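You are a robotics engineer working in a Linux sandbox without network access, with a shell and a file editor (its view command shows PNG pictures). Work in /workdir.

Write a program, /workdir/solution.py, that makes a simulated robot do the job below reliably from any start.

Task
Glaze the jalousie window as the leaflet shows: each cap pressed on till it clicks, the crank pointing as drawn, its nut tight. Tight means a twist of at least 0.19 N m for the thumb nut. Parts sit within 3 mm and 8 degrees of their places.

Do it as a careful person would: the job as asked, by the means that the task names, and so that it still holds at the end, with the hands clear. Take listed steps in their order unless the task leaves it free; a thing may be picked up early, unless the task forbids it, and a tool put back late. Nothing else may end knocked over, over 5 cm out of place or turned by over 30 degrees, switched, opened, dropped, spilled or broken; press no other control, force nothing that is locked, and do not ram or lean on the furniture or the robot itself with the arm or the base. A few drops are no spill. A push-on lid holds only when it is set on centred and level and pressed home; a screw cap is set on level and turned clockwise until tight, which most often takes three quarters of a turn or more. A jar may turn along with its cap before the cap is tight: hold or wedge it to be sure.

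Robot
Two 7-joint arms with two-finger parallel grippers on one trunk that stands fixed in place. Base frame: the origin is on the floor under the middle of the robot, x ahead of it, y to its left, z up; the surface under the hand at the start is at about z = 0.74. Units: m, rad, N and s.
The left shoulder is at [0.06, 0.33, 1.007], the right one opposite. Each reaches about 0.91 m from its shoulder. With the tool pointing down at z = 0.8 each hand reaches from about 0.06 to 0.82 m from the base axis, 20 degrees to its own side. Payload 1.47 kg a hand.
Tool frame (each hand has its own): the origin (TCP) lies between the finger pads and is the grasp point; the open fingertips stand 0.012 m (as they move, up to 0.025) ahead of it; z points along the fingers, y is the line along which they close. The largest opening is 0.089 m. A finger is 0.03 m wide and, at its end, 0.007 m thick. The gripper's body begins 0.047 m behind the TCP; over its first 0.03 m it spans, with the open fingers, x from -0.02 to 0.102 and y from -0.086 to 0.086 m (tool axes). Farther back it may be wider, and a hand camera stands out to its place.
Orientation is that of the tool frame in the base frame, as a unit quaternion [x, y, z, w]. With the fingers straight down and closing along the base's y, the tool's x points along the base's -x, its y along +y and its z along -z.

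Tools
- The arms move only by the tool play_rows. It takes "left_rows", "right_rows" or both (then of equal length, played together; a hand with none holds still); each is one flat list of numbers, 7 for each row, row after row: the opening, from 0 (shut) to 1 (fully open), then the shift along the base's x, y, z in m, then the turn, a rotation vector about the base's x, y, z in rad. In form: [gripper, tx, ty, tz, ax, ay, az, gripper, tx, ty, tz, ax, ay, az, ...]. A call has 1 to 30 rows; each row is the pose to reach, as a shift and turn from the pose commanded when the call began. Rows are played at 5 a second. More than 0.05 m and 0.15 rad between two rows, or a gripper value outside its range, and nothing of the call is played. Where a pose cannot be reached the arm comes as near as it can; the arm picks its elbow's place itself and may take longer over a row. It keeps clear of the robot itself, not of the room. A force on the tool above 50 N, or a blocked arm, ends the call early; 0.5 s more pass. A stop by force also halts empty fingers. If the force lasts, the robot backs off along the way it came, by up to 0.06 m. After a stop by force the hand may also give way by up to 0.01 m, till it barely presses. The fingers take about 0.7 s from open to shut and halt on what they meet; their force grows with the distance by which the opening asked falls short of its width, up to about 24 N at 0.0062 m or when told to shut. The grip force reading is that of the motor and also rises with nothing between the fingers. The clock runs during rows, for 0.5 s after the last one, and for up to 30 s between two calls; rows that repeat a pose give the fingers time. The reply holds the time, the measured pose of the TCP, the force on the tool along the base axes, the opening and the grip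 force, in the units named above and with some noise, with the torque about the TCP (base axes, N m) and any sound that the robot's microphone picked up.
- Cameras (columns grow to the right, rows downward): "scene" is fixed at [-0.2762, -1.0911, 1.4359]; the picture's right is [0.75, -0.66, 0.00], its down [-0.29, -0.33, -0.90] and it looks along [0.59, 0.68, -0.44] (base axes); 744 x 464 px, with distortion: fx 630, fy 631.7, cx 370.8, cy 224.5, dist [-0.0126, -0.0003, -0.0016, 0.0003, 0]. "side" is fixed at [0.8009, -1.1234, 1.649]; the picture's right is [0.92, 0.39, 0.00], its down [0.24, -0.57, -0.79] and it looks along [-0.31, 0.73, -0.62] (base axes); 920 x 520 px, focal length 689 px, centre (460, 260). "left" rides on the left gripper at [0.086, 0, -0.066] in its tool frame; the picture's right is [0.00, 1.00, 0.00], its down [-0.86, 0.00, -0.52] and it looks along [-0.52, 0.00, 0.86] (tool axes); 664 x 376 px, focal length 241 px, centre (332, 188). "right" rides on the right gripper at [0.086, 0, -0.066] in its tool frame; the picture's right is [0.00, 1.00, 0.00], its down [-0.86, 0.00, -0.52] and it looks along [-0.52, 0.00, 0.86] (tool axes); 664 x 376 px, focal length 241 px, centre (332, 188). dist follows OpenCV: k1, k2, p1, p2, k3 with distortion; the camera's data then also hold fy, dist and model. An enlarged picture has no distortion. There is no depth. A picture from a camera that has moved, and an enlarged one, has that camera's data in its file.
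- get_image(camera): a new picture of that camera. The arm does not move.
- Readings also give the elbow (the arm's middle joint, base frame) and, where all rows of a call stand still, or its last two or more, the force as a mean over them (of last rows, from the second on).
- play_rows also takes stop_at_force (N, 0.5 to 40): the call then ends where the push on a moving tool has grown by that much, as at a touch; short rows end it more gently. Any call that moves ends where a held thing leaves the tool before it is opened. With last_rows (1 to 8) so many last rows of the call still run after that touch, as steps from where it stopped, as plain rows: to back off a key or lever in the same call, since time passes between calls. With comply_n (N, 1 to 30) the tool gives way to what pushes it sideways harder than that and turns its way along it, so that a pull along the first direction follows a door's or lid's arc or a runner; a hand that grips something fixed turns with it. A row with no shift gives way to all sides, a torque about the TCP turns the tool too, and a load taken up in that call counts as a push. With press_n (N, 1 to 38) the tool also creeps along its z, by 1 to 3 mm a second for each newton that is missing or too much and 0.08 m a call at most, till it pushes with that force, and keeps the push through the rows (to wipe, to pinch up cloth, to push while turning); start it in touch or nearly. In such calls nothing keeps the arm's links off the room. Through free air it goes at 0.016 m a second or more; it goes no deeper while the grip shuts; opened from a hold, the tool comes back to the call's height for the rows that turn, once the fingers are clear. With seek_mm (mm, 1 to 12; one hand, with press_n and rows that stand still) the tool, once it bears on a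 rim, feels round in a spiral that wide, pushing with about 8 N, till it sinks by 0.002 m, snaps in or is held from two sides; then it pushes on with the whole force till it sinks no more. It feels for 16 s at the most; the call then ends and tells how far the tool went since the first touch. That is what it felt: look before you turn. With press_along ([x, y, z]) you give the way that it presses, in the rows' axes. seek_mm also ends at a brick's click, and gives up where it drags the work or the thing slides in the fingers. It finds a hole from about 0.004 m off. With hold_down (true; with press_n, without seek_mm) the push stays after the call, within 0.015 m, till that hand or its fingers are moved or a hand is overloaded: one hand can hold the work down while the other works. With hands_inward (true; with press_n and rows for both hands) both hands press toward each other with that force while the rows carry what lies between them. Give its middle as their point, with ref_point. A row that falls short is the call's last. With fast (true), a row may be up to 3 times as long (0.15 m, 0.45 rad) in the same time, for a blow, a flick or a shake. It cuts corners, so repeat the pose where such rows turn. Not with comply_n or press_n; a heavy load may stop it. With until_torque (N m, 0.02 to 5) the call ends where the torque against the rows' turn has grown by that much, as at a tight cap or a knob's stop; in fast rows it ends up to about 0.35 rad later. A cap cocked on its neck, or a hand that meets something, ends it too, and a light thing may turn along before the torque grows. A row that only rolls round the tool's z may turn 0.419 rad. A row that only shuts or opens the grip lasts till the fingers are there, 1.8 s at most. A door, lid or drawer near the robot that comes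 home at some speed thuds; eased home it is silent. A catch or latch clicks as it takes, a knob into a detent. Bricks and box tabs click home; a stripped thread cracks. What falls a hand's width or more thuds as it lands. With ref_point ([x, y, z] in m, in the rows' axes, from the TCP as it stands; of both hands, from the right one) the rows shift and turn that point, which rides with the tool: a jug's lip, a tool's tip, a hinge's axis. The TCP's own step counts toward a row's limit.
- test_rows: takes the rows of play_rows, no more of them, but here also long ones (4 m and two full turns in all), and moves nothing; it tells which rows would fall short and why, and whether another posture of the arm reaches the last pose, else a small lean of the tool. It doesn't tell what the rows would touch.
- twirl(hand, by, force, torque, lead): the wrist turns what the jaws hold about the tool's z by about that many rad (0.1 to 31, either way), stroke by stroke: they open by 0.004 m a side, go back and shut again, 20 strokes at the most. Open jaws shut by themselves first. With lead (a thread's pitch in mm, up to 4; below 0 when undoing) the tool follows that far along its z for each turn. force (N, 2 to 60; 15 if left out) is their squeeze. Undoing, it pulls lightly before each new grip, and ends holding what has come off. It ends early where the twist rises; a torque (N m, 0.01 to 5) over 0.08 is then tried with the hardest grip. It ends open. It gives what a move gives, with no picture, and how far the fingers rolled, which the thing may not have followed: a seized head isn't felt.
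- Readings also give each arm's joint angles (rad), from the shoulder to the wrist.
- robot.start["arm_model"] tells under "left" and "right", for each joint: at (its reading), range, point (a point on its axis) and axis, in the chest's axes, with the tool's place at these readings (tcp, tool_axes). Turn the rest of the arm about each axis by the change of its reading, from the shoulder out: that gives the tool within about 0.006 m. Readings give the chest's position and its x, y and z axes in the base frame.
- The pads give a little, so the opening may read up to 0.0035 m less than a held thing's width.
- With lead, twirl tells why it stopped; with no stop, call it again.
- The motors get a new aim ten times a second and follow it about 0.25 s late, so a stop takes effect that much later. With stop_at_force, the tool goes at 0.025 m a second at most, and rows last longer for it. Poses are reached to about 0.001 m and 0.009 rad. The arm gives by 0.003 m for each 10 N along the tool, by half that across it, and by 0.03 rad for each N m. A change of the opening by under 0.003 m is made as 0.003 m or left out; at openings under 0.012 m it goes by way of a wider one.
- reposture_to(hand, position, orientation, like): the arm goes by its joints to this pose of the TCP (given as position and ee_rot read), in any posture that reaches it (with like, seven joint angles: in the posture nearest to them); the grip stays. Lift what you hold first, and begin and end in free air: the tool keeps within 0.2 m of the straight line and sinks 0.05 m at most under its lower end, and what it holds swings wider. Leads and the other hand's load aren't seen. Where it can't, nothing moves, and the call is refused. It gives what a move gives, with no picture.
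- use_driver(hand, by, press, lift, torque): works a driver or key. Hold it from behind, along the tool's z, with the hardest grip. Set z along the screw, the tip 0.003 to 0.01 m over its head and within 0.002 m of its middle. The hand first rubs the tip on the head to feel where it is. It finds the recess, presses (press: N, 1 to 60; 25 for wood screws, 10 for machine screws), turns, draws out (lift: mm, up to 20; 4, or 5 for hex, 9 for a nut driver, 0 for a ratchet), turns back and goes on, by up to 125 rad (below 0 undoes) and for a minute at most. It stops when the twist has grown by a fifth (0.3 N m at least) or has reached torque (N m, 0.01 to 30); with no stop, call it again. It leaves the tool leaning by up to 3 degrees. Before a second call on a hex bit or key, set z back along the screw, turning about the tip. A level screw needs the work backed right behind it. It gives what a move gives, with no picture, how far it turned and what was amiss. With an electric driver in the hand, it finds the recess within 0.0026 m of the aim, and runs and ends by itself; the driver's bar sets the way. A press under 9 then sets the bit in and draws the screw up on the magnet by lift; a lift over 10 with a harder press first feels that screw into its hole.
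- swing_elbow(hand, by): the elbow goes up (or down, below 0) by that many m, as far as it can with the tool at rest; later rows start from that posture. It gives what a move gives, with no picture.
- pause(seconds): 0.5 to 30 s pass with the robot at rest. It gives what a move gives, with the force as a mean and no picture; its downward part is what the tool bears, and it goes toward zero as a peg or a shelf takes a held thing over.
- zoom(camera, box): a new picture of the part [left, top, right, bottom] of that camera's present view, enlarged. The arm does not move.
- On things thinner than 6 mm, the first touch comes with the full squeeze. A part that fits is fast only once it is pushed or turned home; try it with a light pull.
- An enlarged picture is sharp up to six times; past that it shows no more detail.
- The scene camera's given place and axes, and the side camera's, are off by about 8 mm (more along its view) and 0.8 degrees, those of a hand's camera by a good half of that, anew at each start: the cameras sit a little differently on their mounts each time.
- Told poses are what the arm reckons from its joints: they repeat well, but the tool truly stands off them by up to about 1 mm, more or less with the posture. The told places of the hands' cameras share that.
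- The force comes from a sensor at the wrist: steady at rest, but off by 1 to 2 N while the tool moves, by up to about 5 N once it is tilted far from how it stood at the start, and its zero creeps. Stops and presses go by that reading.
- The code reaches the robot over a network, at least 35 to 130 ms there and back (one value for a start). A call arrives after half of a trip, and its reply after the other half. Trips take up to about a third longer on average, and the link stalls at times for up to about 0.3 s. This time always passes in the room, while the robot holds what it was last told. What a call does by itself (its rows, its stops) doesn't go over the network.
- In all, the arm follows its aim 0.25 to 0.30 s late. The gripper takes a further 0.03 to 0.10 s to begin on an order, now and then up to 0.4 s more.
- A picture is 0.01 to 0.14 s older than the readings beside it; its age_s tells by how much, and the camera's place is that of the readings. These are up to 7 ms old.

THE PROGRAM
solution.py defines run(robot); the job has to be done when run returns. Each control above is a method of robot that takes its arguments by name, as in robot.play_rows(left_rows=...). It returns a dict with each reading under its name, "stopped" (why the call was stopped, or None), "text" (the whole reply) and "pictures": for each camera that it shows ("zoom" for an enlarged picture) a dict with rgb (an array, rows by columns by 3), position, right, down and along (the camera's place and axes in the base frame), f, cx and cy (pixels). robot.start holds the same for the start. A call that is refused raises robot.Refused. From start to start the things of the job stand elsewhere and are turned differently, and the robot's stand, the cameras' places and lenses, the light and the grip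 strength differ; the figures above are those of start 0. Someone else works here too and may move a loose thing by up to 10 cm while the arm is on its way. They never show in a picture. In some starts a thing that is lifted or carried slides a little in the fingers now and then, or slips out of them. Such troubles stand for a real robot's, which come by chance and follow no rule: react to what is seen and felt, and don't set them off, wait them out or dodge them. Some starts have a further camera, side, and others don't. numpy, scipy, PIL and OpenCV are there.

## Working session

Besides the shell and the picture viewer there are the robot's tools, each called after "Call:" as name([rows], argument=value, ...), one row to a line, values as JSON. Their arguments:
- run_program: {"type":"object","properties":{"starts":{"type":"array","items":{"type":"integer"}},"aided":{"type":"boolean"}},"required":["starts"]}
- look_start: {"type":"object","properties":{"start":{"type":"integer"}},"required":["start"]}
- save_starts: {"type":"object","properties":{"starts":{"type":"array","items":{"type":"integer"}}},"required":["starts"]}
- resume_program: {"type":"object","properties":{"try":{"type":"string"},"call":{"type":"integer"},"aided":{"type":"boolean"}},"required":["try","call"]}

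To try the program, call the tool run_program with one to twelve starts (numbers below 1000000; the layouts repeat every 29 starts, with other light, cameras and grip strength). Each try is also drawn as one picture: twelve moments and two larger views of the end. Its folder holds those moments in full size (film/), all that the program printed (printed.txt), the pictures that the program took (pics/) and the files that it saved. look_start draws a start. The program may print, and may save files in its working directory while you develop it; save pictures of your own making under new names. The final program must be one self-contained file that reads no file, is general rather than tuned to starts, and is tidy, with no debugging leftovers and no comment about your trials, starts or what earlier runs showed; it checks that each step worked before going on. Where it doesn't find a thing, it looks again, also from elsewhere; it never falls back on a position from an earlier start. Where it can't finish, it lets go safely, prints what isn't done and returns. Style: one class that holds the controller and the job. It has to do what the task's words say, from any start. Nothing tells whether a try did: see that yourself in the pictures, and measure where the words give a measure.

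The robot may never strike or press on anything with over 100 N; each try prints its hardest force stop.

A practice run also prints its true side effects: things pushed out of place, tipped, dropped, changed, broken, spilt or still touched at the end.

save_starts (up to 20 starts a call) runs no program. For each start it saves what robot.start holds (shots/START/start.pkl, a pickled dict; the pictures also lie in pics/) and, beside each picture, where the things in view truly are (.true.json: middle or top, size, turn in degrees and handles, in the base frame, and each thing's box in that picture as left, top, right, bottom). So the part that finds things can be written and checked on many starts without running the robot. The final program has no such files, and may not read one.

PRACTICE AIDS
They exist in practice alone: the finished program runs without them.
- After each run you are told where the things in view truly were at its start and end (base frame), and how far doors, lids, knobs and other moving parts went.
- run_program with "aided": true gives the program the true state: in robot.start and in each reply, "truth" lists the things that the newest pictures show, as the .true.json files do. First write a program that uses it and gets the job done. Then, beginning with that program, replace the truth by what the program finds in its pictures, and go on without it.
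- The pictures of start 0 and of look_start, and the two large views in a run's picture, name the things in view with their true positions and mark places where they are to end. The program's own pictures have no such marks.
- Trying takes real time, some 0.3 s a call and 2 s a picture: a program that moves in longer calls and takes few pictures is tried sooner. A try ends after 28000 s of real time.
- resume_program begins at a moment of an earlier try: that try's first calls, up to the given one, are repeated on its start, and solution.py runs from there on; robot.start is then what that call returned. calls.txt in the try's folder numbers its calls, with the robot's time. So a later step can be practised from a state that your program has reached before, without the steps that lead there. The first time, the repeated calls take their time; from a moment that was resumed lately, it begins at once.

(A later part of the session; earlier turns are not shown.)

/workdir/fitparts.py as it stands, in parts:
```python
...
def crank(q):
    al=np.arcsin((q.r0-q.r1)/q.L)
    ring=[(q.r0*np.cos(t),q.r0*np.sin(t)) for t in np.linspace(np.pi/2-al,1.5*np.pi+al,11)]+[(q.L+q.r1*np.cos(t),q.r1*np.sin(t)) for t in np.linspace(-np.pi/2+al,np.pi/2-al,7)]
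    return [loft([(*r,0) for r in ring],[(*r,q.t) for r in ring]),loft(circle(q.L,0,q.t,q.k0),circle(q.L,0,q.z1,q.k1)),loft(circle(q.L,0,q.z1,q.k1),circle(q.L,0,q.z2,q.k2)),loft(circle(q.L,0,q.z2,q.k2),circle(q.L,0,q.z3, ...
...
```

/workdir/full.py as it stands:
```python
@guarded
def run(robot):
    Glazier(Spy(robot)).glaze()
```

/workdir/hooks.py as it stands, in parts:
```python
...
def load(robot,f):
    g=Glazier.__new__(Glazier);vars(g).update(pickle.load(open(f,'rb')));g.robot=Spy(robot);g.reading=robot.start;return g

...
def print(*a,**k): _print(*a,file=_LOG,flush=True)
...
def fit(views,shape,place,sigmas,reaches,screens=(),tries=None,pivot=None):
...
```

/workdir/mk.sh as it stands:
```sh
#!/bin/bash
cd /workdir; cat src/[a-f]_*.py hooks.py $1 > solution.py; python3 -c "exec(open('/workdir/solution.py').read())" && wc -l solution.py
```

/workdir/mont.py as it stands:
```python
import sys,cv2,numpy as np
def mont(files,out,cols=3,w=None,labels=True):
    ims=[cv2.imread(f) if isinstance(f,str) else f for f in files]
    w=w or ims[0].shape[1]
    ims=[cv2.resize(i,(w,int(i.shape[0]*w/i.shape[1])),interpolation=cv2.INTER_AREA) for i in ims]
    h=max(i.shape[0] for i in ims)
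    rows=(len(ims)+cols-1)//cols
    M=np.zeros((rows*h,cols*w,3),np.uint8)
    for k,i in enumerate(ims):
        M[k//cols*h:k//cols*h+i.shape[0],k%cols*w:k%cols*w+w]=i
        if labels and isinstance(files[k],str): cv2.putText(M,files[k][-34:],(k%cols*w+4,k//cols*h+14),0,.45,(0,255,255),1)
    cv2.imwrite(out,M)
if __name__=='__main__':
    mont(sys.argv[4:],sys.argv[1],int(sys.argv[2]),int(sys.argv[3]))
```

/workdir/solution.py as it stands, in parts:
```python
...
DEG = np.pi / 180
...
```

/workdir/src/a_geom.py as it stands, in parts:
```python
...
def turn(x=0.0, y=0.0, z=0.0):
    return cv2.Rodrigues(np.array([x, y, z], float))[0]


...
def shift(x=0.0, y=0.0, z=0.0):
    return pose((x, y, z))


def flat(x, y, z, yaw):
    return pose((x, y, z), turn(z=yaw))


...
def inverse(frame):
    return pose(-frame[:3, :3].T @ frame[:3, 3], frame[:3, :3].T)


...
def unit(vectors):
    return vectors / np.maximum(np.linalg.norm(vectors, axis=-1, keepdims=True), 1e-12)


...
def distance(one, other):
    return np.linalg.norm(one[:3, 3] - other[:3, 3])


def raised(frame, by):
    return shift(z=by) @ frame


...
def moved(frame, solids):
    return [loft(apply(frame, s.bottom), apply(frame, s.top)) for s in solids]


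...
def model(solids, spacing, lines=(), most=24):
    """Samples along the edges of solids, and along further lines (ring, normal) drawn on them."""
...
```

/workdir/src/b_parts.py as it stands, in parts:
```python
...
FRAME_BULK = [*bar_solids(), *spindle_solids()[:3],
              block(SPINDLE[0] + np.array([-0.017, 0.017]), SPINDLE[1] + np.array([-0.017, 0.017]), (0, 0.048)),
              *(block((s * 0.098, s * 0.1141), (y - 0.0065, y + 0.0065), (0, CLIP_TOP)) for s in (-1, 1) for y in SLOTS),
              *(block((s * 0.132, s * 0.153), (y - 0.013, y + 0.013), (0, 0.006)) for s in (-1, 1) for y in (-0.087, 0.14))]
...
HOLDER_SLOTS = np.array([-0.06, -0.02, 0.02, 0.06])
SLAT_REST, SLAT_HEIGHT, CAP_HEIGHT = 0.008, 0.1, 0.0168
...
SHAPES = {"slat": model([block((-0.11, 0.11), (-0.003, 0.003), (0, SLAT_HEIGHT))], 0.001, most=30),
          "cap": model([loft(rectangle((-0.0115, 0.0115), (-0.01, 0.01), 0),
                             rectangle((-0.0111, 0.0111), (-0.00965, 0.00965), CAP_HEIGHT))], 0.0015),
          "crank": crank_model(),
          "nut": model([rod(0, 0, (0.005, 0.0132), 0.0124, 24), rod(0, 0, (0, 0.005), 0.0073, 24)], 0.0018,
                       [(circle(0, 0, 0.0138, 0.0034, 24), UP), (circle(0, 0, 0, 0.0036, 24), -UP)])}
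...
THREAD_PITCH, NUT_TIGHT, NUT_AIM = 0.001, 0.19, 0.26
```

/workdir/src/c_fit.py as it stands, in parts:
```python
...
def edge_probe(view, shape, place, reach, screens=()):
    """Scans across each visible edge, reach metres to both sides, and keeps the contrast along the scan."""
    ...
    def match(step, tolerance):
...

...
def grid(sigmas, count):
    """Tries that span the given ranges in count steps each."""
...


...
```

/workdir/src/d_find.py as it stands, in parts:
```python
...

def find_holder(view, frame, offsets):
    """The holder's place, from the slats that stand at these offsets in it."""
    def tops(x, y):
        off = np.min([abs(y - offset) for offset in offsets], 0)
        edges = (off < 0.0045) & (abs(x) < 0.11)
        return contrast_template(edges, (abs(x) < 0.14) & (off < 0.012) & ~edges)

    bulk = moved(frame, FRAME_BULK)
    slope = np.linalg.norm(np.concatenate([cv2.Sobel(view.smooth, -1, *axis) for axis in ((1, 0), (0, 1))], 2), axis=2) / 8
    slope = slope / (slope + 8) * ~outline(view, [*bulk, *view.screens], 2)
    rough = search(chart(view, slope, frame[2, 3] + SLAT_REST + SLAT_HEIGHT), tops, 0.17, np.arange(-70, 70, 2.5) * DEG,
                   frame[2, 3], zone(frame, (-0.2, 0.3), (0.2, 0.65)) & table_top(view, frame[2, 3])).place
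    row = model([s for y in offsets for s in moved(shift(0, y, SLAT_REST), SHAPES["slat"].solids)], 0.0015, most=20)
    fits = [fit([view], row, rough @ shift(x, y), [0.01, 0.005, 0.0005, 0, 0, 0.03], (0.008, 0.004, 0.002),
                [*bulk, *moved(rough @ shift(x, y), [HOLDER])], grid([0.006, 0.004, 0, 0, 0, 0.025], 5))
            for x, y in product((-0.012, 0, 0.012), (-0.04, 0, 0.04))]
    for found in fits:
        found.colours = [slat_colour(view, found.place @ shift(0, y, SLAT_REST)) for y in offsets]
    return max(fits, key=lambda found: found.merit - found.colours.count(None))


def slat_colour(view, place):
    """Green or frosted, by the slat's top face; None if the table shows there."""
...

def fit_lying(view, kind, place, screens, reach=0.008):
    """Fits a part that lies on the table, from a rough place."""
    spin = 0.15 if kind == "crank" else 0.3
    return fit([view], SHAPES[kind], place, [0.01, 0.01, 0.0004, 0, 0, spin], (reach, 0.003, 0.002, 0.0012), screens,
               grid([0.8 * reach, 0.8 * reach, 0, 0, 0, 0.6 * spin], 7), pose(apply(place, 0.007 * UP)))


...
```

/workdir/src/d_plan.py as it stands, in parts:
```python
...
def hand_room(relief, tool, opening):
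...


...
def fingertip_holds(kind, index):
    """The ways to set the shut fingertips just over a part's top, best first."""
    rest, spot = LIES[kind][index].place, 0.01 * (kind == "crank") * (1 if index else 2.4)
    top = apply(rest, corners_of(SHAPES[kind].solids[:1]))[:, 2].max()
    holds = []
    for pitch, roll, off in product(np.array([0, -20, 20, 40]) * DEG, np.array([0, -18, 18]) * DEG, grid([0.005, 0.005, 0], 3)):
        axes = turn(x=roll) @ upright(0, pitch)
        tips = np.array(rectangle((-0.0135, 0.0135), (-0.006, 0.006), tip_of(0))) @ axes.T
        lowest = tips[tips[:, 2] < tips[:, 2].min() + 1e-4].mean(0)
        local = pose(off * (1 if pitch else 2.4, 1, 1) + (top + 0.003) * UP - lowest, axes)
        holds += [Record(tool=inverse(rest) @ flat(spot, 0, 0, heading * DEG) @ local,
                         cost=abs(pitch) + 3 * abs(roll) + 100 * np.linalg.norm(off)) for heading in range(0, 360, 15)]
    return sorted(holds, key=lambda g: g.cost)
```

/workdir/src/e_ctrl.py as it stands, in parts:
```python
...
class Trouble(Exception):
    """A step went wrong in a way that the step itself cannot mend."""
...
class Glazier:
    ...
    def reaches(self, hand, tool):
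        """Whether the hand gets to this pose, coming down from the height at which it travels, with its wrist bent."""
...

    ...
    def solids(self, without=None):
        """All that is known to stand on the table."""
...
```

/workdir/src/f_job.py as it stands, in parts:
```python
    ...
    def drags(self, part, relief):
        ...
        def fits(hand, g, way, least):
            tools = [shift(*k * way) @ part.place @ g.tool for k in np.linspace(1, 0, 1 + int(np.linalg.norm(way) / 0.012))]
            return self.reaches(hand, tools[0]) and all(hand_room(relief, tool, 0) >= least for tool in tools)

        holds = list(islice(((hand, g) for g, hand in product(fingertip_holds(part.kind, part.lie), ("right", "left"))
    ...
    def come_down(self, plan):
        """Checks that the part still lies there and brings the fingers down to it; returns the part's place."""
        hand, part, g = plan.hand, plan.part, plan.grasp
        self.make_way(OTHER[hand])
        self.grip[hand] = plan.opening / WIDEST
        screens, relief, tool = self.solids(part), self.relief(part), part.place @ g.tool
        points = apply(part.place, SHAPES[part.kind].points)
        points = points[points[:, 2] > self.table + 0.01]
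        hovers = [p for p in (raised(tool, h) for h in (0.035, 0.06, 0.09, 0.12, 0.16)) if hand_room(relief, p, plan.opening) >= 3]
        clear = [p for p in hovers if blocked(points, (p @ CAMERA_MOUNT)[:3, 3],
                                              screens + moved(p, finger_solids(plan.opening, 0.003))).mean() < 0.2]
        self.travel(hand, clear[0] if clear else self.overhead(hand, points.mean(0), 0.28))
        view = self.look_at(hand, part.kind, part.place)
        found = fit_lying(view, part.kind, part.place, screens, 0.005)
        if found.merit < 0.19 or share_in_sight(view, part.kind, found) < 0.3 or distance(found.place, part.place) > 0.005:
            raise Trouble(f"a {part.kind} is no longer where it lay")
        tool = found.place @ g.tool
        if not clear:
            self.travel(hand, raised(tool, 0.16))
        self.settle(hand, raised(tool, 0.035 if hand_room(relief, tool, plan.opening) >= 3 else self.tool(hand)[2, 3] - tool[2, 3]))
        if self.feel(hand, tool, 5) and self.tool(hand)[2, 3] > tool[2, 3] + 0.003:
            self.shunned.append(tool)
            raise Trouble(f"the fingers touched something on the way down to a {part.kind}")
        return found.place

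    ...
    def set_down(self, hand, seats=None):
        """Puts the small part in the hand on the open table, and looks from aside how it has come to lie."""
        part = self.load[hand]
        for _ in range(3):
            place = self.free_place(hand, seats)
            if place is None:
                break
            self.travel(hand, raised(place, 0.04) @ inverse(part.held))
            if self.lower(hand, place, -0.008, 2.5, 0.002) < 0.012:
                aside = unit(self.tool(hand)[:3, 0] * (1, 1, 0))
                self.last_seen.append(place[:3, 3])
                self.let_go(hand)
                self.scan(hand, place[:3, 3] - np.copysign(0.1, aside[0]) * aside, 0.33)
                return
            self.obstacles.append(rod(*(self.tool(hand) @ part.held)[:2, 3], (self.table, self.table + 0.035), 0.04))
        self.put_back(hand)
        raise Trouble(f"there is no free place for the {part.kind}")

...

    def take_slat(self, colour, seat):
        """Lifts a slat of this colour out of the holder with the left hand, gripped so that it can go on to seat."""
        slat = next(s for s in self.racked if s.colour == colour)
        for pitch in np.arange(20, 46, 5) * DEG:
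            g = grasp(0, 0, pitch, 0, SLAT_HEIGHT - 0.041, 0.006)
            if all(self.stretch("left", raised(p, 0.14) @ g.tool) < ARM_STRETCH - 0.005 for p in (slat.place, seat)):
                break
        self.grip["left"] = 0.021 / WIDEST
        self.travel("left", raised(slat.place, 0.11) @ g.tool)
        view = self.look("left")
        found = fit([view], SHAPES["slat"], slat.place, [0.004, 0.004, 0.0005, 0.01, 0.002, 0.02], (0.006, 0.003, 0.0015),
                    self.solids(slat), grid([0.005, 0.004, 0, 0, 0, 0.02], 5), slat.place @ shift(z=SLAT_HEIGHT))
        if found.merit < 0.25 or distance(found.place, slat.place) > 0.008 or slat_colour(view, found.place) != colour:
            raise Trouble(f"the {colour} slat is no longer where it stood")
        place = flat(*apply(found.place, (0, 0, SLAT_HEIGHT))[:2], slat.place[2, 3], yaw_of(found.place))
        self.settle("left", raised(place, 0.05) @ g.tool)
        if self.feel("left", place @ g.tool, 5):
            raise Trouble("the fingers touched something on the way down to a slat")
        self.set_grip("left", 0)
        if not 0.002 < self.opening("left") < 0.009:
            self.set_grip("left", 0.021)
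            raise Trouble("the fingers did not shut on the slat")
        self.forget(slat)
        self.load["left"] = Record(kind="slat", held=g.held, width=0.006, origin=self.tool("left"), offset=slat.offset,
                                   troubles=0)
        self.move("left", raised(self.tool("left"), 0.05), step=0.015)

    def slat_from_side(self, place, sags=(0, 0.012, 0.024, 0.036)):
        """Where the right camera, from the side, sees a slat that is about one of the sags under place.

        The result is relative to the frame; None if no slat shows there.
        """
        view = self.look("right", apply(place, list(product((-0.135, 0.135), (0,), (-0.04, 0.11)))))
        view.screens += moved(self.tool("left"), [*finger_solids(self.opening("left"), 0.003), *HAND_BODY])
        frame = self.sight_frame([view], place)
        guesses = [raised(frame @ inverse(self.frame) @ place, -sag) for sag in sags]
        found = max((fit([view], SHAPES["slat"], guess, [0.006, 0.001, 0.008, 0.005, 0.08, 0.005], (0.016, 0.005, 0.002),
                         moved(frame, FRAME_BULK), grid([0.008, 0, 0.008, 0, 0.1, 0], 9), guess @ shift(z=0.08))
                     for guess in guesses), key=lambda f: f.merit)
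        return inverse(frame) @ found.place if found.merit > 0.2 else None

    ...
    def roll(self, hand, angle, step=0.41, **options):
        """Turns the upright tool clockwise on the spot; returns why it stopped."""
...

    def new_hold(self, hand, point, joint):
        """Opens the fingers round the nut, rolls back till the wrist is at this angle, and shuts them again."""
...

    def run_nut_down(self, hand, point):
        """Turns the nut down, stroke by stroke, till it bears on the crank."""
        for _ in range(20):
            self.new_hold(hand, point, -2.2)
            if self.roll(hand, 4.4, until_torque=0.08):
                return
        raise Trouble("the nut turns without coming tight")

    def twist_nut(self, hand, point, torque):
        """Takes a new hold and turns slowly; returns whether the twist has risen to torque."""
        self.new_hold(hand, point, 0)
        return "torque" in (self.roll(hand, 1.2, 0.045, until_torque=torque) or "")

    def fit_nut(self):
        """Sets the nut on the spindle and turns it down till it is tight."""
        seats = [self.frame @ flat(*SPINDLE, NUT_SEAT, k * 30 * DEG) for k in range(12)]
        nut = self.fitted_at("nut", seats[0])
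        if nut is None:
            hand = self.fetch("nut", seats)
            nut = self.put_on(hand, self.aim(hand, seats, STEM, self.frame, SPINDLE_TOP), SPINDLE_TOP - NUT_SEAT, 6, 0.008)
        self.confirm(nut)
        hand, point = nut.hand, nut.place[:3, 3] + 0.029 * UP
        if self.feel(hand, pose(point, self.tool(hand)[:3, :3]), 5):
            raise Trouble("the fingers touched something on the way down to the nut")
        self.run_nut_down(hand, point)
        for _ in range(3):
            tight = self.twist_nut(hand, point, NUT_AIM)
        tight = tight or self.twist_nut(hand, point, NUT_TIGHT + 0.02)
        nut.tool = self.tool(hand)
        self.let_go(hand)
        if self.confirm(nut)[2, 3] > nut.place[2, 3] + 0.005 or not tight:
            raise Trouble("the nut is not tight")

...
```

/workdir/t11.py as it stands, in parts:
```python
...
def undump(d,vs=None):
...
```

View /workdir/v/a.png

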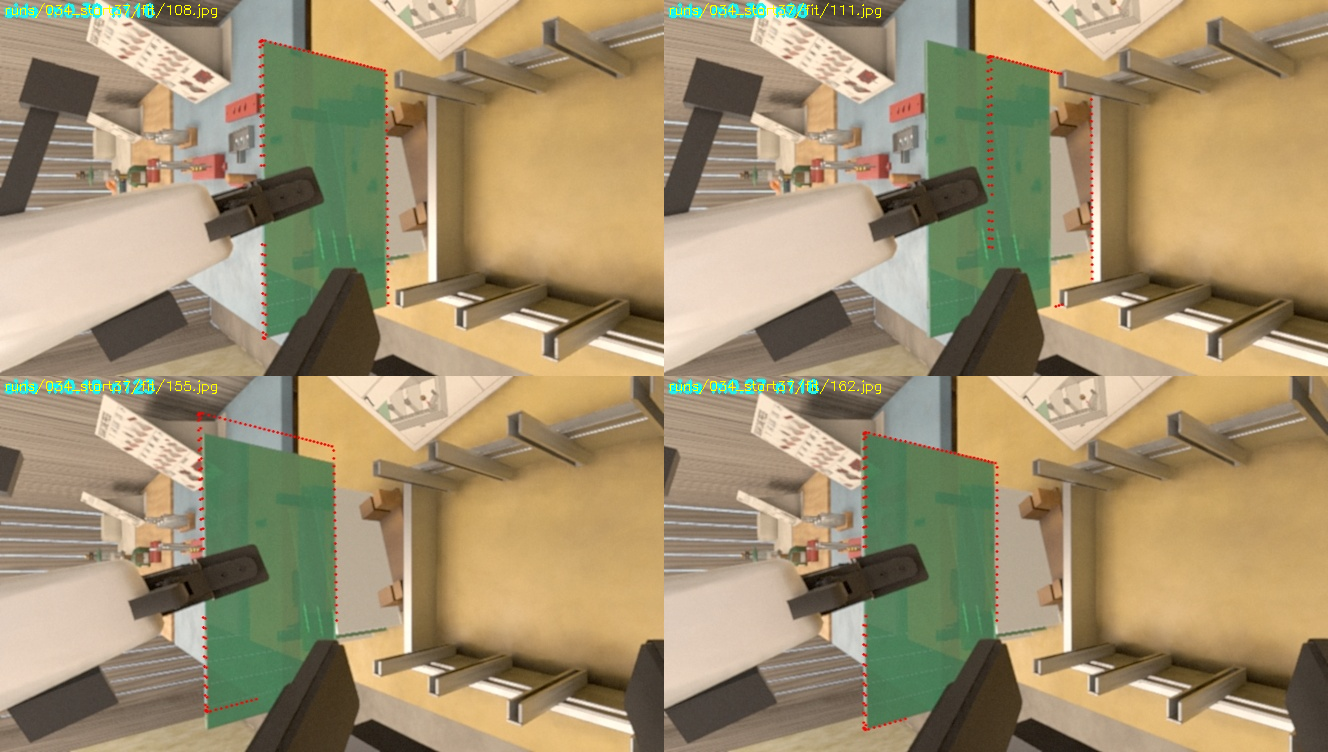

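```bash
cd /workdir; cat > t22.py <<'E'
exec(open('/workdir/t11.py').read().split("if __name__")[0])
rows=[]
for d in sorted(glob.glob('runs/034_*')):
    last=None
    for l in open(d+'/log.txt'):
        m=re.match(r'\s+fit#(\d+) \[(\d+)\] side',l)
        if m and m[2]!=last:
            last=m[2];D=pickle.load(open(f'{d}/fit/{int(m[1]):03d}.pkl','rb'));v=undump(D['views'][0],D['vscreens'][0]);P=D['place'];out=[]
            for sag in(0,.012,-.012,.024,.036):
                F=[]
                for x in(0,-.012,.012):
                    g=raised(P,-sag)@shift(x)
                    F.append(fit([v],SHAPES['slat'],g,[0.006,0.001,0.008,0.005,0.08,0.005],(0.016,0.005,0.002),D['screens'],grid([0.008,0,0.008,0,0.1,0],9),g@shift(z=.08)))
                f=max(F,key=lambda f:f.merit);e=(inverse(P)@f.place)[:3,3]*1e3;out.append((f.merit,e[0],e[2]))
            o=np.array(out);other=[r for r in o if abs(r[2]-o[0,2])>3]
            print(d[-2:],m[1],f'{o[0,0]:.2f} x{o[0,1]:.1f} z{o[0,2]:.1f}','| other',np.round(max(other,key=lambda r:r[0]),2) if other else '')
E
python3 t22.py > /tmp/o; wc -l /tmp/o; sort -k3 -n /tmp/o | head -24; echo; awk '{gsub(/\[ */,"",$0); if ($8+0>$3-0.06) print}' /tmp/o; echo;  awk '{x=substr($4,2)+0; z=substr($5,2)+0; if (x*x>6||z*z>6) print}' /tmp/o
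```

```text
103 /tmp/o
37 113 0.09 x14.0 z6.3 | other [ 0.14  3.02 19.69]
37 119 0.13 x1.4 z2.8 | other [ 0.18  1.01 15.58]
37 125 0.17 x0.3 z3.1 | other [ 0.19  0.59 15.94]
37 171 0.25 x-0.2 z0.3 | other [ 0.23 -0.31 -3.85]
37 161 0.26 x-11.7 z0.1 | other [  0.22 -11.82 -27.1 ]
37 195 0.26 x-0.3 z1.0 | other [  0.06   8.31 -41.45]
33 58 0.28 x12.1 z-0.1 | other [  0.23 -12.1   -4.21]
33 63 0.28 x-0.1 z0.2 | other [ 0.22 -0.31 -3.64]
37 155 0.28 x-12.2 z-1.1 | other [  0.23 -12.27  17.8 ]
37 176 0.28 x11.3 z0.8 | other [ 0.19 -8.97 -3.46]
40 77 0.28 x-11.5 z-0.1 | other [  0.22 -11.14  -4.32]
35 109 0.29 x5.0 z-0.4 | other [  0.14 -11.44 -34.52]
35 137 0.30 x1.3 z-8.0 | other [ 0.21  1.01 11.74]
37 108 0.30 x-0.5 z-0.0 | other [  0.38  -1.13 -45.68]
41 104 0.30 x-0.5 z0.5 | other [  0.11 -11.67 -20.47]
33 82 0.31 x-0.3 z0.1 | other [  0.13 -12.06 -23.11]
35 99 0.31 x0.5 z-3.9 | other [  0.23   0.19 -22.56]
40 62 0.31 x-0.5 z-3.5 | other [ 0.22 -0.98  8.34]
40 72 0.31 x11.7 z1.8 | other [ 0.26 11.74 -1.96]
41 85 0.31 x-0.3 z0.9 | other [ 0.19 10.6  -2.87]
33 48 0.33 x-0.7 z2.0 | other [  0.22  -1.08 -30.69]
35 95 0.33 x-0.5 z-0.5 | other [ 0.31 -5.64  3.31]
41 89 0.33 x-0.4 z1.3 | other [ 0.28 -0.35 -4.43]
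43 57 0.33 x-0.3 z-9.3 | other [ 0.23 -0.96 12.66]

33 58 0.28 x12.1 z-0.1 | other 0.23 -12.1   -4.21]
35 85 0.37 x0.1 z-0.2 | other 0.33  -0.11 -22.23]
35 95 0.33 x-0.5 z-0.5 | other 0.31 -5.64  3.31]
37 108 0.30 x-0.5 z-0.0 | other 0.38  -1.13 -45.68]
37 113 0.09 x14.0 z6.3 | other 0.14  3.02 19.69]
37 119 0.13 x1.4 z2.8 | other 0.18  1.01 15.58]
37 125 0.17 x0.3 z3.1 | other 0.19  0.59 15.94]
37 155 0.28 x-12.2 z-1.1 | other 0.23 -12.27  17.8 ]
37 161 0.26 x-11.7 z0.1 | other 0.22 -11.82 -27.1 ]
37 171 0.25 x-0.2 z0.3 | other 0.23 -0.31 -3.85]
40 72 0.31 x11.7 z1.8 | other 0.26 11.74 -1.96]
41 89 0.33 x-0.4 z1.3 | other 0.28 -0.35 -4.43]

33 58 0.28 x12.1 z-0.1 | other [  0.23 -12.1   -4.21]
33 77 0.39 x5.7 z0.4 | other [  0.14 -11.33 -23.12]
35 90 0.36 x-11.4 z-1.0 | other [  0.1  -10.28 -26.77]
35 99 0.31 x0.5 z-3.9 | other [  0.23   0.19 -22.56]
35 109 0.29 x5.0 z-0.4 | other [  0.14 -11.44 -34.52]
35 137 0.30 x1.3 z-8.0 | other [ 0.21  1.01 11.74]
37 113 0.09 x14.0 z6.3 | other [ 0.14  3.02 19.69]
37 119 0.13 x1.4 z2.8 | other [ 0.18  1.01 15.58]
37 125 0.17 x0.3 z3.1 | other [ 0.19  0.59 15.94]
37 155 0.28 x-12.2 z-1.1 | other [  0.23 -12.27  17.8 ]
37 161 0.26 x-11.7 z0.1 | other [  0.22 -11.82 -27.1 ]
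37 176 0.28 x11.3 z0.8 | other [ 0.19 -8.97 -3.46]
37 190 0.35 x-6.0 z-0.5 | other [  0.1   -7.73 -26.21]
40 62 0.31 x-0.5 z-3.5 | other [ 0.22 -0.98  8.34]
40 72 0.31 x11.7 z1.8 | other [ 0.26 11.74 -1.96]
40 77 0.28 x-11.5 z-0.1 | other [  0.22 -11.14  -4.32]
40 96 0.36 x-6.3 z-0.5 | other [  0.13  -5.57 -39.62]
40 134 0.51 x-6.6 z-0.2 | other [  0.12  -7.62 -22.16]
41 70 0.38 x-1.4 z-2.5 | other [ 0.29 -1.72 12.77]
41 80 0.36 x-5.7 z-0.3 | other [ 0.3  -5.82 -4.27]
41 108 0.39 x-0.1 z-3.0 | other [ 0.23  0.11 14.34]
43 48 0.39 x-5.9 z0.9 | other [  0.19  -5.71 -25.55]
43 57 0.33 x-0.3 z-9.3 | other [ 0.23 -0.96 12.66]
43 67 0.48 x-6.2 z-0.4 | other [  0.16  -6.44 -22.4 ]
43 105 0.57 x-6.5 z-0.1 | other [  0.2   10.58 -22.13]
```

```bash
cd /workdir; cat > t23.py <<'E'
exec(open('/workdir/t11.py').read().split("if __name__")[0])
def ends_of(shape):
    k=abs(shape.tangents[:,0])<.5
    return Record(**{n:v if n=='solids' else v[k] for n,v in vars(shape).items()})
def profile(v,shape,P,scr):
    xs=np.arange(-24,25,1.)/1000;m=[]
    for x in xs:
        p=edge_probe(v,shape,P@shift(x),.002,scr)
        m.append(0 if p is None else (p.strength/(1+(p.offsets/np.maximum(.001*p.scale[:,None],.8))**2)**2).max(1).mean())
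    m=np.array(m);i=m.argmax();o=np.where(abs(xs-xs[i])>.004,m,0);j=o.argmax()
    return f'best {xs[i]*1e3:.0f} m{m[i]:.2f} n{0 if p is None else len(p.points)} | next {xs[j]*1e3:.0f} m{o[j]:.2f}'
for d in sorted(glob.glob('runs/034_*')):
    last=None;H=[]
    for l in open(d+'/log.txt'):
        m=re.match(r'\s+fit#(\d+) \[(\d+)\] (find_holder|take_slat) m(\S+)',l)
        if not m: continue
        D=pickle.load(open(f'{d}/fit/{int(m[1]):03d}.pkl','rb'));v=undump(D['views'][0],D['vscreens'][0])
        if m[3]=='take_slat': print(d[-2:],m[1],'take',profile(v,ends_of(SHAPES['slat']),D['found'],D['screens']))
        else:
            H.append((float(m[4]),D,v,m[1]))
            if len(H)==9:
                _,D,v,n=max(H,key=lambda h:h[0]);H=[]
                row=model([s for y in HOLDER_SLOTS for s in moved(shift(0,y,SLAT_REST),SHAPES['slat'].solids)],.0015,most=20)
                print(d[-2:],n,'HOLDER',profile(v,ends_of(row),D['found'],D['screens']))
E
python3 t23.py
```

```text
33 3 HOLDER best 0 m0.43 n168 | next 5 m0.16
33 14 HOLDER best 0 m0.44 n159 | next -5 m0.15
33 45 take best 0 m0.57 n62 | next 5 m0.55
33 64 take best 0 m0.53 n62 | next -5 m0.48
33 83 take best -7 m0.32 n62 | next -12 m0.27
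33 102 take best 0 m0.73 n62 | next -6 m0.67
35 4 HOLDER best 0 m0.47 n168 | next -5 m0.17
35 13 HOLDER best 0 m0.41 n168 | next 5 m0.14
35 45 HOLDER best 0 m0.39 n168 | next -5 m0.20
35 77 take best 0 m0.66 n12 | next -11 m0.08
35 96 take best 0 m0.70 n12 | next -11 m0.10
35 115 take best 0 m0.77 n12 | next -17 m0.02
35 134 take best 0 m0.73 n12 | next -11 m0.02
37 7 HOLDER best 0 m0.39 n155 | next -12 m0.20
37 13 HOLDER best 0 m0.36 n168 | next -5 m0.17
37 55 HOLDER best 0 m0.34 n168 | next -5 m0.20
37 79 HOLDER best 0 m0.37 n168 | next -5 m0.21
37 100 take best 0 m0.80 n12 | next -9 m0.29
37 133 HOLDER best 0 m0.35 n168 | next -11 m0.22
37 152 take best -11 m0.48 n12 | next 3 m0.14
37 177 take best 0 m0.78 n12 | next -14 m0.26
37 196 take best 0 m0.68 n12 | next -23 m0.22
37 215 take best 0 m0.70 n12 | next -24 m0.07
40 7 HOLDER best 0 m0.38 n168 | next 24 m0.14
40 13 HOLDER best 0 m0.37 n168 | next -5 m0.17
40 59 take best 0 m0.52 n12 | next -18 m0.18
40 83 take best 0 m0.74 n12 | next -10 m0.04
40 102 take best 0 m0.83 n12 | next -22 m0.09
40 121 take best 0 m0.79 n12 | next -16 m0.02
41 7 HOLDER best 0 m0.43 n168 | next 5 m0.19
41 16 HOLDER best 0 m0.38 n168 | next -5 m0.14
41 41 HOLDER best 0 m0.37 n168 | next -16 m0.16
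41 67 take best 0 m0.63 n12 | next 18 m0.12
41 86 take best 0 m0.70 n12 | next 7 m0.11
41 105 take best 0 m0.60 n12 | next 24 m0.09
41 124 take best 0 m0.72 n12 | next -23 m0.10
43 5 HOLDER best 0 m0.38 n134 | next 5 m0.09
43 35 take best 0 m0.41 n12 | next 6 m0.04
43 54 take best 0 m0.42 n12 | next -16 m0.08
43 73 take best 0 m0.60 n12 | next -21 m0.02
43 92 take best 0 m0.57 n12 | next -20 m0.01
```

```bash
cd /workdir; cat > t24.py <<'E'
exec(open('/workdir/t11.py').read().split("if __name__")[0])
def slat_row(offsets,z=0): return model([s for y in offsets for s in moved(shift(0,y,z),SHAPES['slat'].solids)],.0004,most=20)
for d in sorted(glob.glob('runs/034_*')):
    last=None;H=[]
    for l in open(d+'/log.txt'):
        m=re.match(r'\s+fit#(\d+) \[(\d+)\] (find_holder|take_slat) m(\S+)',l)
        if not m: continue
        D=pickle.load(open(f'{d}/fit/{int(m[1]):03d}.pkl','rb'));v=undump(D['views'][0],D['vscreens'][0])
        if m[3]=='take_slat':
            P=D['place'];F=[fit([v],slat_row([0]),P@shift(x),[0.004,0.004,0.0005,0.01,0.002,0.02],(0.006,0.003,0.0015),D['screens'],grid([0.005,0.004,0,0,0,0.02],5),P@shift(z=SLAT_HEIGHT)) for x in(0,-.011,.011)]
            print(d[-2:],m[1],'take',[f'{f.merit:.2f} {(inverse(P)@f.place)[0,3]*1e3:.1f}' for f in F])
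        else:
            H.append((float(m[4]),D,v,m[1]))
            if len(H)==9:
                _,D,v,n=max(H,key=lambda h:h[0]);H=[];P=D['found']
                F=[fit([v],slat_row(HOLDER_SLOTS,SLAT_REST),P@shift(x),[0.01,0.005,0.0005,0,0,0.03],(0.008,0.004,0.002),D['screens'],grid([0.006,0.004,0,0,0,0.025],5)) for x in(0,-.012,.012)]
                print(d[-2:],n,'HOLDER',[f'{f.merit:.2f} {(inverse(P)@f.place)[0,3]*1e3:.1f}' for f in F])
E
python3 t24.py
```

```text
33 3 HOLDER ['0.38 -0.1', '0.38 -0.1', '0.22 15.8']
33 14 HOLDER ['0.42 0.1', '0.42 0.1', '0.23 6.4']
33 45 take ['0.40 -0.4', '0.31 -11.5', '0.30 10.4']
33 64 take ['0.39 -0.2', '0.37 -10.8', '0.34 12.4']
33 83 take ['0.39 0.2', '0.33 -10.5', '0.28 10.6']
33 102 take ['0.55 -0.4', '0.41 -11.4', '0.38 10.9']
35 4 HOLDER ['0.47 -0.0', '0.47 -0.0', '0.47 0.0']
35 13 HOLDER ['0.43 0.1', '0.44 0.1', '0.44 0.1']
35 45 HOLDER ['0.40 0.2', '0.40 0.1', '0.40 0.2']
35 77 take ['0.47 0.4', '0.25 -11.1', '0.23 10.8']
35 96 take ['0.62 -0.0', '0.42 -11.5', '0.36 11.0']
35 115 take ['0.70 0.3', '0.37 -11.0', '0.38 11.0']
35 134 take ['0.65 -0.3', '0.34 -11.1', '0.34 11.0']
37 7 HOLDER ['0.47 0.3', '0.31 -12.4', '0.46 0.3']
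37 13 HOLDER ['0.47 0.1', '0.27 -8.9', '0.48 0.1']
37 55 HOLDER ['0.44 0.1', '0.30 -5.2', '0.30 6.6']
37 79 HOLDER ['0.46 0.1', '0.45 0.1', '0.46 0.1']
37 100 take ['0.51 0.2', '0.29 -8.9', '0.23 10.0']
37 133 HOLDER ['0.41 0.1', '0.33 -10.8', '0.29 4.9']
37 152 take ['0.31 3.1', '0.53 -10.5', '0.27 8.7']
37 177 take ['0.59 0.6', '0.34 -12.9', '0.28 11.0']
37 196 take ['0.62 0.2', '0.35 -11.4', '0.35 11.0']
37 215 take ['0.68 0.1', '0.47 -11.1', '0.43 11.0']
40 7 HOLDER ['0.48 -0.0', '0.29 -19.0', '0.29 18.7']
40 13 HOLDER ['0.46 0.1', '0.45 0.0', '0.45 0.1']
40 59 take ['0.40 0.2', '0.26 -12.5', '0.28 11.8']
40 83 take ['0.56 0.1', '0.30 -9.9', '0.28 11.0']
40 102 take ['0.68 -0.2', '0.33 -11.0', '0.32 10.7']
40 121 take ['0.69 -0.4', '0.35 -11.0', '0.35 11.0']
41 7 HOLDER ['0.46 0.0', '0.21 -4.8', '0.46 0.0']
41 16 HOLDER ['0.42 0.1', '0.23 -9.3', '0.25 8.2']
41 41 HOLDER ['0.43 0.0', '0.28 -8.5', '0.27 8.7']
41 67 take ['0.46 0.2', '0.25 -12.4', '0.22 11.0']
41 86 take ['0.55 0.6', '0.30 -11.0', '0.32 7.6']
41 105 take ['0.59 -0.1', '0.34 -11.0', '0.34 11.0']
41 124 take ['0.64 -0.4', '0.32 -11.0', '0.32 11.0']
43 5 HOLDER ['0.41 -0.1', '0.41 -0.1', '0.41 -0.0']
43 35 take ['0.33 -0.5', '0.21 -11.0', '0.22 11.0']
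43 54 take ['0.33 0.0', '0.23 -12.6', '0.23 11.0']
43 73 take ['0.60 -0.8', '0.37 -11.0', '0.38 11.0']
43 92 take ['0.56 -0.7', '0.35 -11.0', '0.35 11.0']
```

```bash
cd /workdir; python3 - <<'E'
p='src/d_find.py';s=open(p).read()
s=s.replace('''def find_holder(view''','''def slat_row(offsets, z=0.0):
    """Slats side by side, sampled so densely that their short ends count nearly as much as their long edges."""
    return model([s for y in offsets for s in moved(shift(0, y, z), SHAPES["slat"].solids)], 0.0004, most=20)


def find_holder(view''')
s=s.replace('''    row = model([s for y in offsets for s in moved(shift(0, y, SLAT_REST), SHAPES["slat"].solids)], 0.0015, most=20)
''','''    row = slat_row(offsets, SLAT_REST)
''')
open(p,'w').write(s)
p='src/f_job.py';s=open(p).read()
old=s[s.index('        found = fit([view], SHAPES["slat"], slat.place'):s.index('            raise Trouble(f"the {colour} slat is no longer')]
s=s.replace(old,'''        found = max((fit([view], slat_row([0]), slat.place @ shift(x), [0.004, 0.004, 0.0005, 0.01, 0.002, 0.02],
                         (0.006, 0.003, 0.0015), self.solids(slat), grid([0.005, 0.004, 0, 0, 0, 0.02], 5),
                         slat.place @ shift(z=SLAT_HEIGHT)) for x in (0, -0.011, 0.011)),
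                    key=lambda f: f.merit - 4 * distance(f.place, slat.place))
        if found.merit < 0.22 or distance(found.place, slat.place) > 0.018 or slat_colour(view, found.place) != colour:
''')
s=s.replace("sags=(0, 0.012, 0.024, 0.036)","sags=(0, -0.012, 0.012, 0.024, 0.036)")
old=s[s.index('        guesses = [raised(frame @ inverse(self.frame)'):s.index('        return inverse(frame) @ found.place if found.merit > 0.2')]
s=s.replace(old,'''        place = frame @ inverse(self.frame) @ place
        found = max((fit([view], SHAPES["slat"], guess, [0.006, 0.001, 0.008, 0.005, 0.08, 0.005], (0.016, 0.005, 0.002),
                         moved(frame, FRAME_BULK), grid([0.008, 0, 0.008, 0, 0.1, 0], 9), guess @ shift(z=0.08))
                     for guess in (raised(place, -sag) for sag in sags)), key=lambda f: f.merit - 3 * distance(f.place, place))
''')
old=s[s.index('    def run_nut_down'):s.index('    def fit_nut')]
s=s.replace(old,'''    def twist_nut(self, hand, point, torque):
        """Takes a new hold and turns slowly; returns whether the twist has risen to torque."""
        self.new_hold(hand, point, 0)
        return "torque" in (self.roll(hand, 1.2, 0.045, until_torque=torque) or "")

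    def run_nut_down(self, hand, point):
        """Turns the nut down, stroke by stroke, till it bears hard on the crank."""
        for _ in range(20):
            self.new_hold(hand, point, -2.2)
            if self.roll(hand, 4.4, until_torque=0.08) and self.twist_nut(hand, point, NUT_AIM):
                return
        raise Trouble("the nut turns without coming tight")

''')
s=s.replace('''        for _ in range(3):
            tight = self.twist_nut(hand, point, NUT_AIM)''','''        for _ in range(2):
            tight = self.twist_nut(hand, point, NUT_AIM)''')
open(p,'w').write(s)
E
W=170 ./lg runs/034_start40 | sed -n '1,/^== clearing/p' | grep -v -e sight_frame -e find_holder | tail -52; W=170 ./lg runs/034_start41 | grep -B3 'did not shut';  W=170 ./lg runs/034_start37 | grep -B4 'touched some'
```

```text
 fit#1 [27] find_window m0.32 n1079 d [1.3 0.3 1.4 -0. -0. -0.1]
 fit#2 [32] find_window m0.32 n1056 d [-0.6 -3.4 -2.9 -0. -0. 0.5]
 part#22 crank lie 0 [547.9 -62.8 739.2] yaw 50 1.0s
 part#23 nut lie 0 [490.7 -516.3 739.1] yaw 7 1.0s
 part#24 cap lie 0 [692.5 -226.9 739.1] yaw 108 1.8s
 part#25 cap lie 0 [641.9 -93.7 739.1] yaw -23 2.0s
 part#26 cap lie 0 [723.3 -355.4 739.1] yaw 133 2.5s
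 part#27 cap lie 3 [666. -589. 755.9] yaw 90 2.7s
 part#28 cap lie 0 [809.9 -101.5 739.1] yaw 69 2.1s
 part#29 cap lie 0 [773.3 -243.7 739.1] yaw 160 2.6s
 part#31 cap lie 0 [642. -292.1 739.1] yaw -12 1.2s
 part#34 cap lie 1 [495.4 -300.1 749.1] yaw -91 1.1s
 take [62] any cap lie 0 skew 0 floor 4 at [641.9 -93.7 -22.5] right cost 0.5 pitch 20 slide -4 w 20 open 34 head -23
 [65] REPOSTURE [-0.012, -0.37, -0.19, 2.224, 0.0, 0.942, -0.199]
 fit#35 [67] fit_lying m0.59 n92 d [0. 1.1 0.1 -0. -0. -0.6]
 lifted t= 75.2 19.9 28.0 [-0.1, 0.2, -0.2]
 [74] t=85.7 {f: 2.5} STOP row 23 force []
 [74] lower to -8.0 f2.5 -> 0.7 [-0.2 -0.1 0.7 -0. 0. -0. ] [-0.2, -0.2, 0.8] STOP
 part#37 cap lie 0 [581.7 -318.3 739.1] yaw 92 1.0s
 take [81] any crank lie 0 skew 0 floor 15 at [547.9 -62.8 49.6] right cost 4.1 pitch 20 slide 0 w 15 open 29 head 110
 fit#38 [84] fit_lying m0.44 n138 d [1.6 0.4 0. -0. 0. 0.2]
 lifted t= 104.6 14.9 27.9 [-0.2, -0.4, -0.8]
 [93] t=113.5 {f: 2.5} STOP row 23 force []
 [93] lower to -8.0 f2.5 -> -0.1 [0.7 0.7 -0.1 0.3 0. -0.2] [-0.2, 0.1, 0.3] STOP
 part#40 crank lie 0 [526.6 -343.9 739. ] yaw -29 0.6s
 drag [100] right cap [692.5 -226.9 107.6] [-50.8 21. 0. ] 0.0
 fit#41 [103] fit_lying m0.52 n92 d [-0. -0.2 0.1 -0. -0. 0.9]
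 part#43 cap lie 0 [650.8 -208.3 739.1] yaw 105 1.0s
 take [112] any cap lie 0 skew 0 floor 4 at [650.8 -208.3 105.3] right cost 0.9 pitch 20 slide 0 w 20 open 34 head 105
 fit#44 [115] fit_lying m0.50 n92 d [0.9 -0.1 0.1 -0. -0. 3.1]
 lifted t= 151.2 20.4 28.2 [0.2, -0.1, 0.3]
 [124] t=161.2 {f: 2.5} STOP row 24 force []
 [124] lower to -8.0 f2.5 -> 0.3 [0.5 -0.4 0.3 -0.2 -0. -0. ] [-0.3, 0.4, 0.6] STOP
 part#46 cap lie 0 [643.3 -357.3 739.1] yaw 30 1.0s
 drag [131] right cap [809.9 -101.5 69.3] [11.5 -27.7 0. ] 2.0
 fit#47 [134] fit_lying m0.30 n119 d [3.1 -1.3 0.1 0. 0. 0.4]
 [142] REPOSTURE [-0.019, -0.374, -0.188, 2.225, 0.005, 0.937, -0.213]
 part#49 cap lie 2 [813.4 -130.1 750.6] yaw -165 0.9s
 drag [146] right cap [773.3 -243.7 160. ] [21. -50.8 0. ] 0.35
 fit#50 [149] fit_lying m0.67 n70 d [-1.2 0.2 -0.1 0. 0. 0.2]
 part#52 cap lie 0 [791.8 -277.1 739.1] yaw 159 0.9s
 drag [158] right cap [813.4 -130.1 -58.2] [0. -55. 0.] 2.14
 fit#53 [161] fit_lying m0.40 n113 d [-1. -1.5 -0. -0. 0. -2.3]
 part#55 cap lie 3 [812.5 -137.5 756. ] yaw 105 1.2s
 take [169] any cap lie 3 skew -35 floor 4 at [812.5 -137.5 -0. ] right cost 15.0 pitch 40 slide 8 w 20 open 35 head 70
 fit#56 [172] fit_lying m0.50 n169 d [-1.1 -0.9 0.1 0. 0. -0.3]
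 lifted t= 251.1 29.3 27.6 [-0.2, -0.2, 0.7]
 [181] t=259.9 {f: 2.5} STOP row 21 force []
 [181] lower to -8.0 f2.5 -> 2.5 [0. -0.4 2.5 -0.2 0.1 0. ] [-0.5, 0.3, 0.7] STOP
 part#58 cap lie 3 [482.2 -379.6 756. ] yaw 95 1.0s
== clearing_the_frame: call 188 t=266 real=244
 part#38 cap lie 0 [539.8 -15.4 739.9] yaw -1 1.1s
 take [91] any cap lie 2 skew 0 floor 4 at [498.9 167.7 109.3] right cost 3.5 pitch 10 slide 0 w 17 open 31 head 58
 fit#39 [94] fit_lying m0.29 n91 d [2.7 2.3 -0. 0. -0. -0.9]
clearing the frame: the fingers did not shut on the cap
--
 take [410] ready cap lie 0 skew 0 floor 4 at [422.3 -16.2 -0.6] right cost 0.7 pitch 20 slide 0 w 23 open 37 head 89
 [413] REPOSTURE [-0.014, -0.374, -0.192, 2.224, 0.005, 0.939, -0.208]
 fit#176 [415] fit_lying m0.29 n94 d [-4.3 -0.9 0.1 -0. 0. 0.6]
near cap 3: the fingers did not shut on the cap
 part#49 crank lie 0 [449.1 -324.8 739.9] yaw -176 0.5s
 drag [149] left nut [411.9 -92.4 0. ] [38.9 -38.9 0. ] 0.0
 fit#50 [154] fit_lying m0.23 n134 d [0.9 2.6 0. 0. -0. 3.5]
 [158] t=204.4 {f: 5} STOP row 9 force []
clearing the frame: the fingers touched something on the way down to a nut
```

```bash
cd /workdir; rm -f v/a.png; python3 mont.py v/a.png 2 664 runs/034_start40/fit/047.jpg runs/034_start41/fit/{176,039}.jpg runs/034_start37/fit/050.jpg; W=170 ./lg runs/034_start41 | grep -A22 'near cap 3: the' | grep -v sight_fr
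```

```text
near cap 3: the fingers did not shut on the cap
 part#178 crank lie 0 [525.9 -300.8 739.9] yaw -53 0.4s
 part#179 nut lie 0 [486.3 -19.8 739.9] yaw 2 0.5s
 part#180 cap lie 0 [541.5 -117.1 739.9] yaw 8 0.8s
 part#183 cap lie 0 [362.6 -21.7 739.9] yaw -0 0.9s
 take [436] ready cap lie 0 skew 0 floor 4 at [541.5 -117.1 8.2] left cost 0.1 pitch 20 slide 0 w 20 open 34 head 8
 fit#184 [441] fit_lying m0.59 n92 d [-1.6 1.4 0.1 0. 0. 0.8]
 lifted t= 570.5 20.0 28.1 [-0.6, -0.5, -0.1]
 fit#186 [449] check_load m0.65 n79 d [-0.5 -0.3 -0.1 0.1 -0.3 -0. ]
 fit#187 [449] aim m0.36 n157 d [-0.5 -0.1 0. 0. -0. 0. ]
 [452] t=579.6 {f: 3} STOP row 11 force []
 [452] lower to -4.0 f3 -> 2.6 [-0.2 -0.1 2.6 -0.2 -0.1 0.4] [-0.5, -0.4, 0.5] STOP
 [453] t=583.1 {'press_n': 16, 'seek_mm': 3, 'press_along': [0, 0, -1]} STOP stopped in row 8 (left hand): it sank and bears again, or is held from two sides; the command
 fit#188 [456] confirm m0.69 n92 d [0.2 -0.2 2.8 -0.6 2.1 0.4]
== near_cap_3: call 456 t=585 real=516
 take [456] ready cap lie 0 skew 0 floor 4 at [362.6 -21.7 -0.4] left cost 0.1 pitch 20 slide 0 w 20 open 34 head -0
 fit#189 [459] fit_lying m0.58 n92 d [-0.7 -0.1 0.1 0. 0. 0.7]
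 lifted t= 594.2 20.0 27.8 [-0.9, -0.8, -0.3]
```

View /workdir/v/a.png

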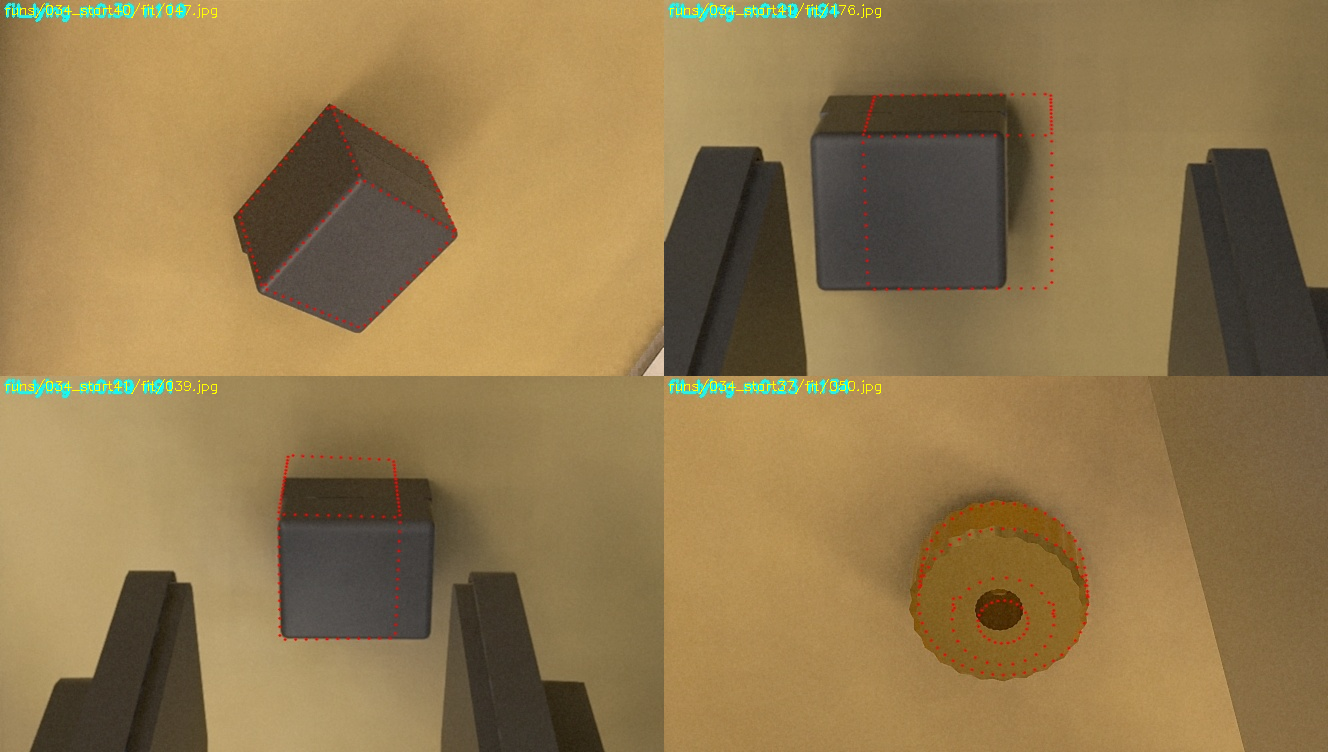

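```bash
cd /workdir; python3 - <<'E'
p='src/d_plan.py';s=open(p).read()
s=s.replace('''        holds += [Record(tool=inverse(rest) @ flat(spot, 0, 0, heading * DEG) @ local,
                         cost=abs(pitch) + 3 * abs(roll) + 100 * np.linalg.norm(off)) for heading in range(0, 360, 15)]''','''        holds += [Record(tool=inverse(rest) @ flat(spot, 0, 0, heading * DEG) @ local,
                         off=rest[:3, :3].T @ turn(z=heading * DEG) @ off,
                         cost=abs(pitch) + 3 * abs(roll) + 100 * np.linalg.norm(off)) for heading in range(0, 360, 15)]''')
open(p,'w').write(s)
p='src/f_job.py';s=open(p).read()
s=s.replace('''            return self.reaches(hand, tools[0]) and all(hand_room(relief, tool, 0) >= least for tool in tools)
''','''            tips_it = part.place[:3, :3] @ g.off @ unit(way) > 0.001
            return not tips_it and self.reaches(hand, tools[0]) and all(hand_room(relief, tool, 0) >= least for tool in tools)
''')
s=s.replace("found = fit_lying(view, part.kind, part.place, screens, 0.005)","found = fit_lying(view, part.kind, part.place, screens)")
open(p,'w').write(s)
p='src/d_find.py';s=open(p).read()
s=s.replace("def fit_lying(view, kind, place, screens, reach=0.008):","def fit_lying(view, kind, place, screens):")
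s=s.replace('''(reach, 0.003, 0.002, 0.0012), screens,
               grid([0.8 * reach, 0.8 * reach, 0, 0, 0, 0.6 * spin], 7)''','''(0.008, 0.003, 0.002, 0.0012), screens,
               grid([0.0064, 0.0064, 0, 0, 0, 0.6 * spin], 7)''')
open(p,'w').write(s)
E
./mk.sh full.py; timeout 500 python3 smoke.py 0 11 2>&1 | tail -5
```

```text
1817 solution.py
  set down cap right [-0.135 -0.32 ]
  drag cap
  set down cap right [ 0.005 -0.26 ]
The window is glazed.
11 calls 267
```

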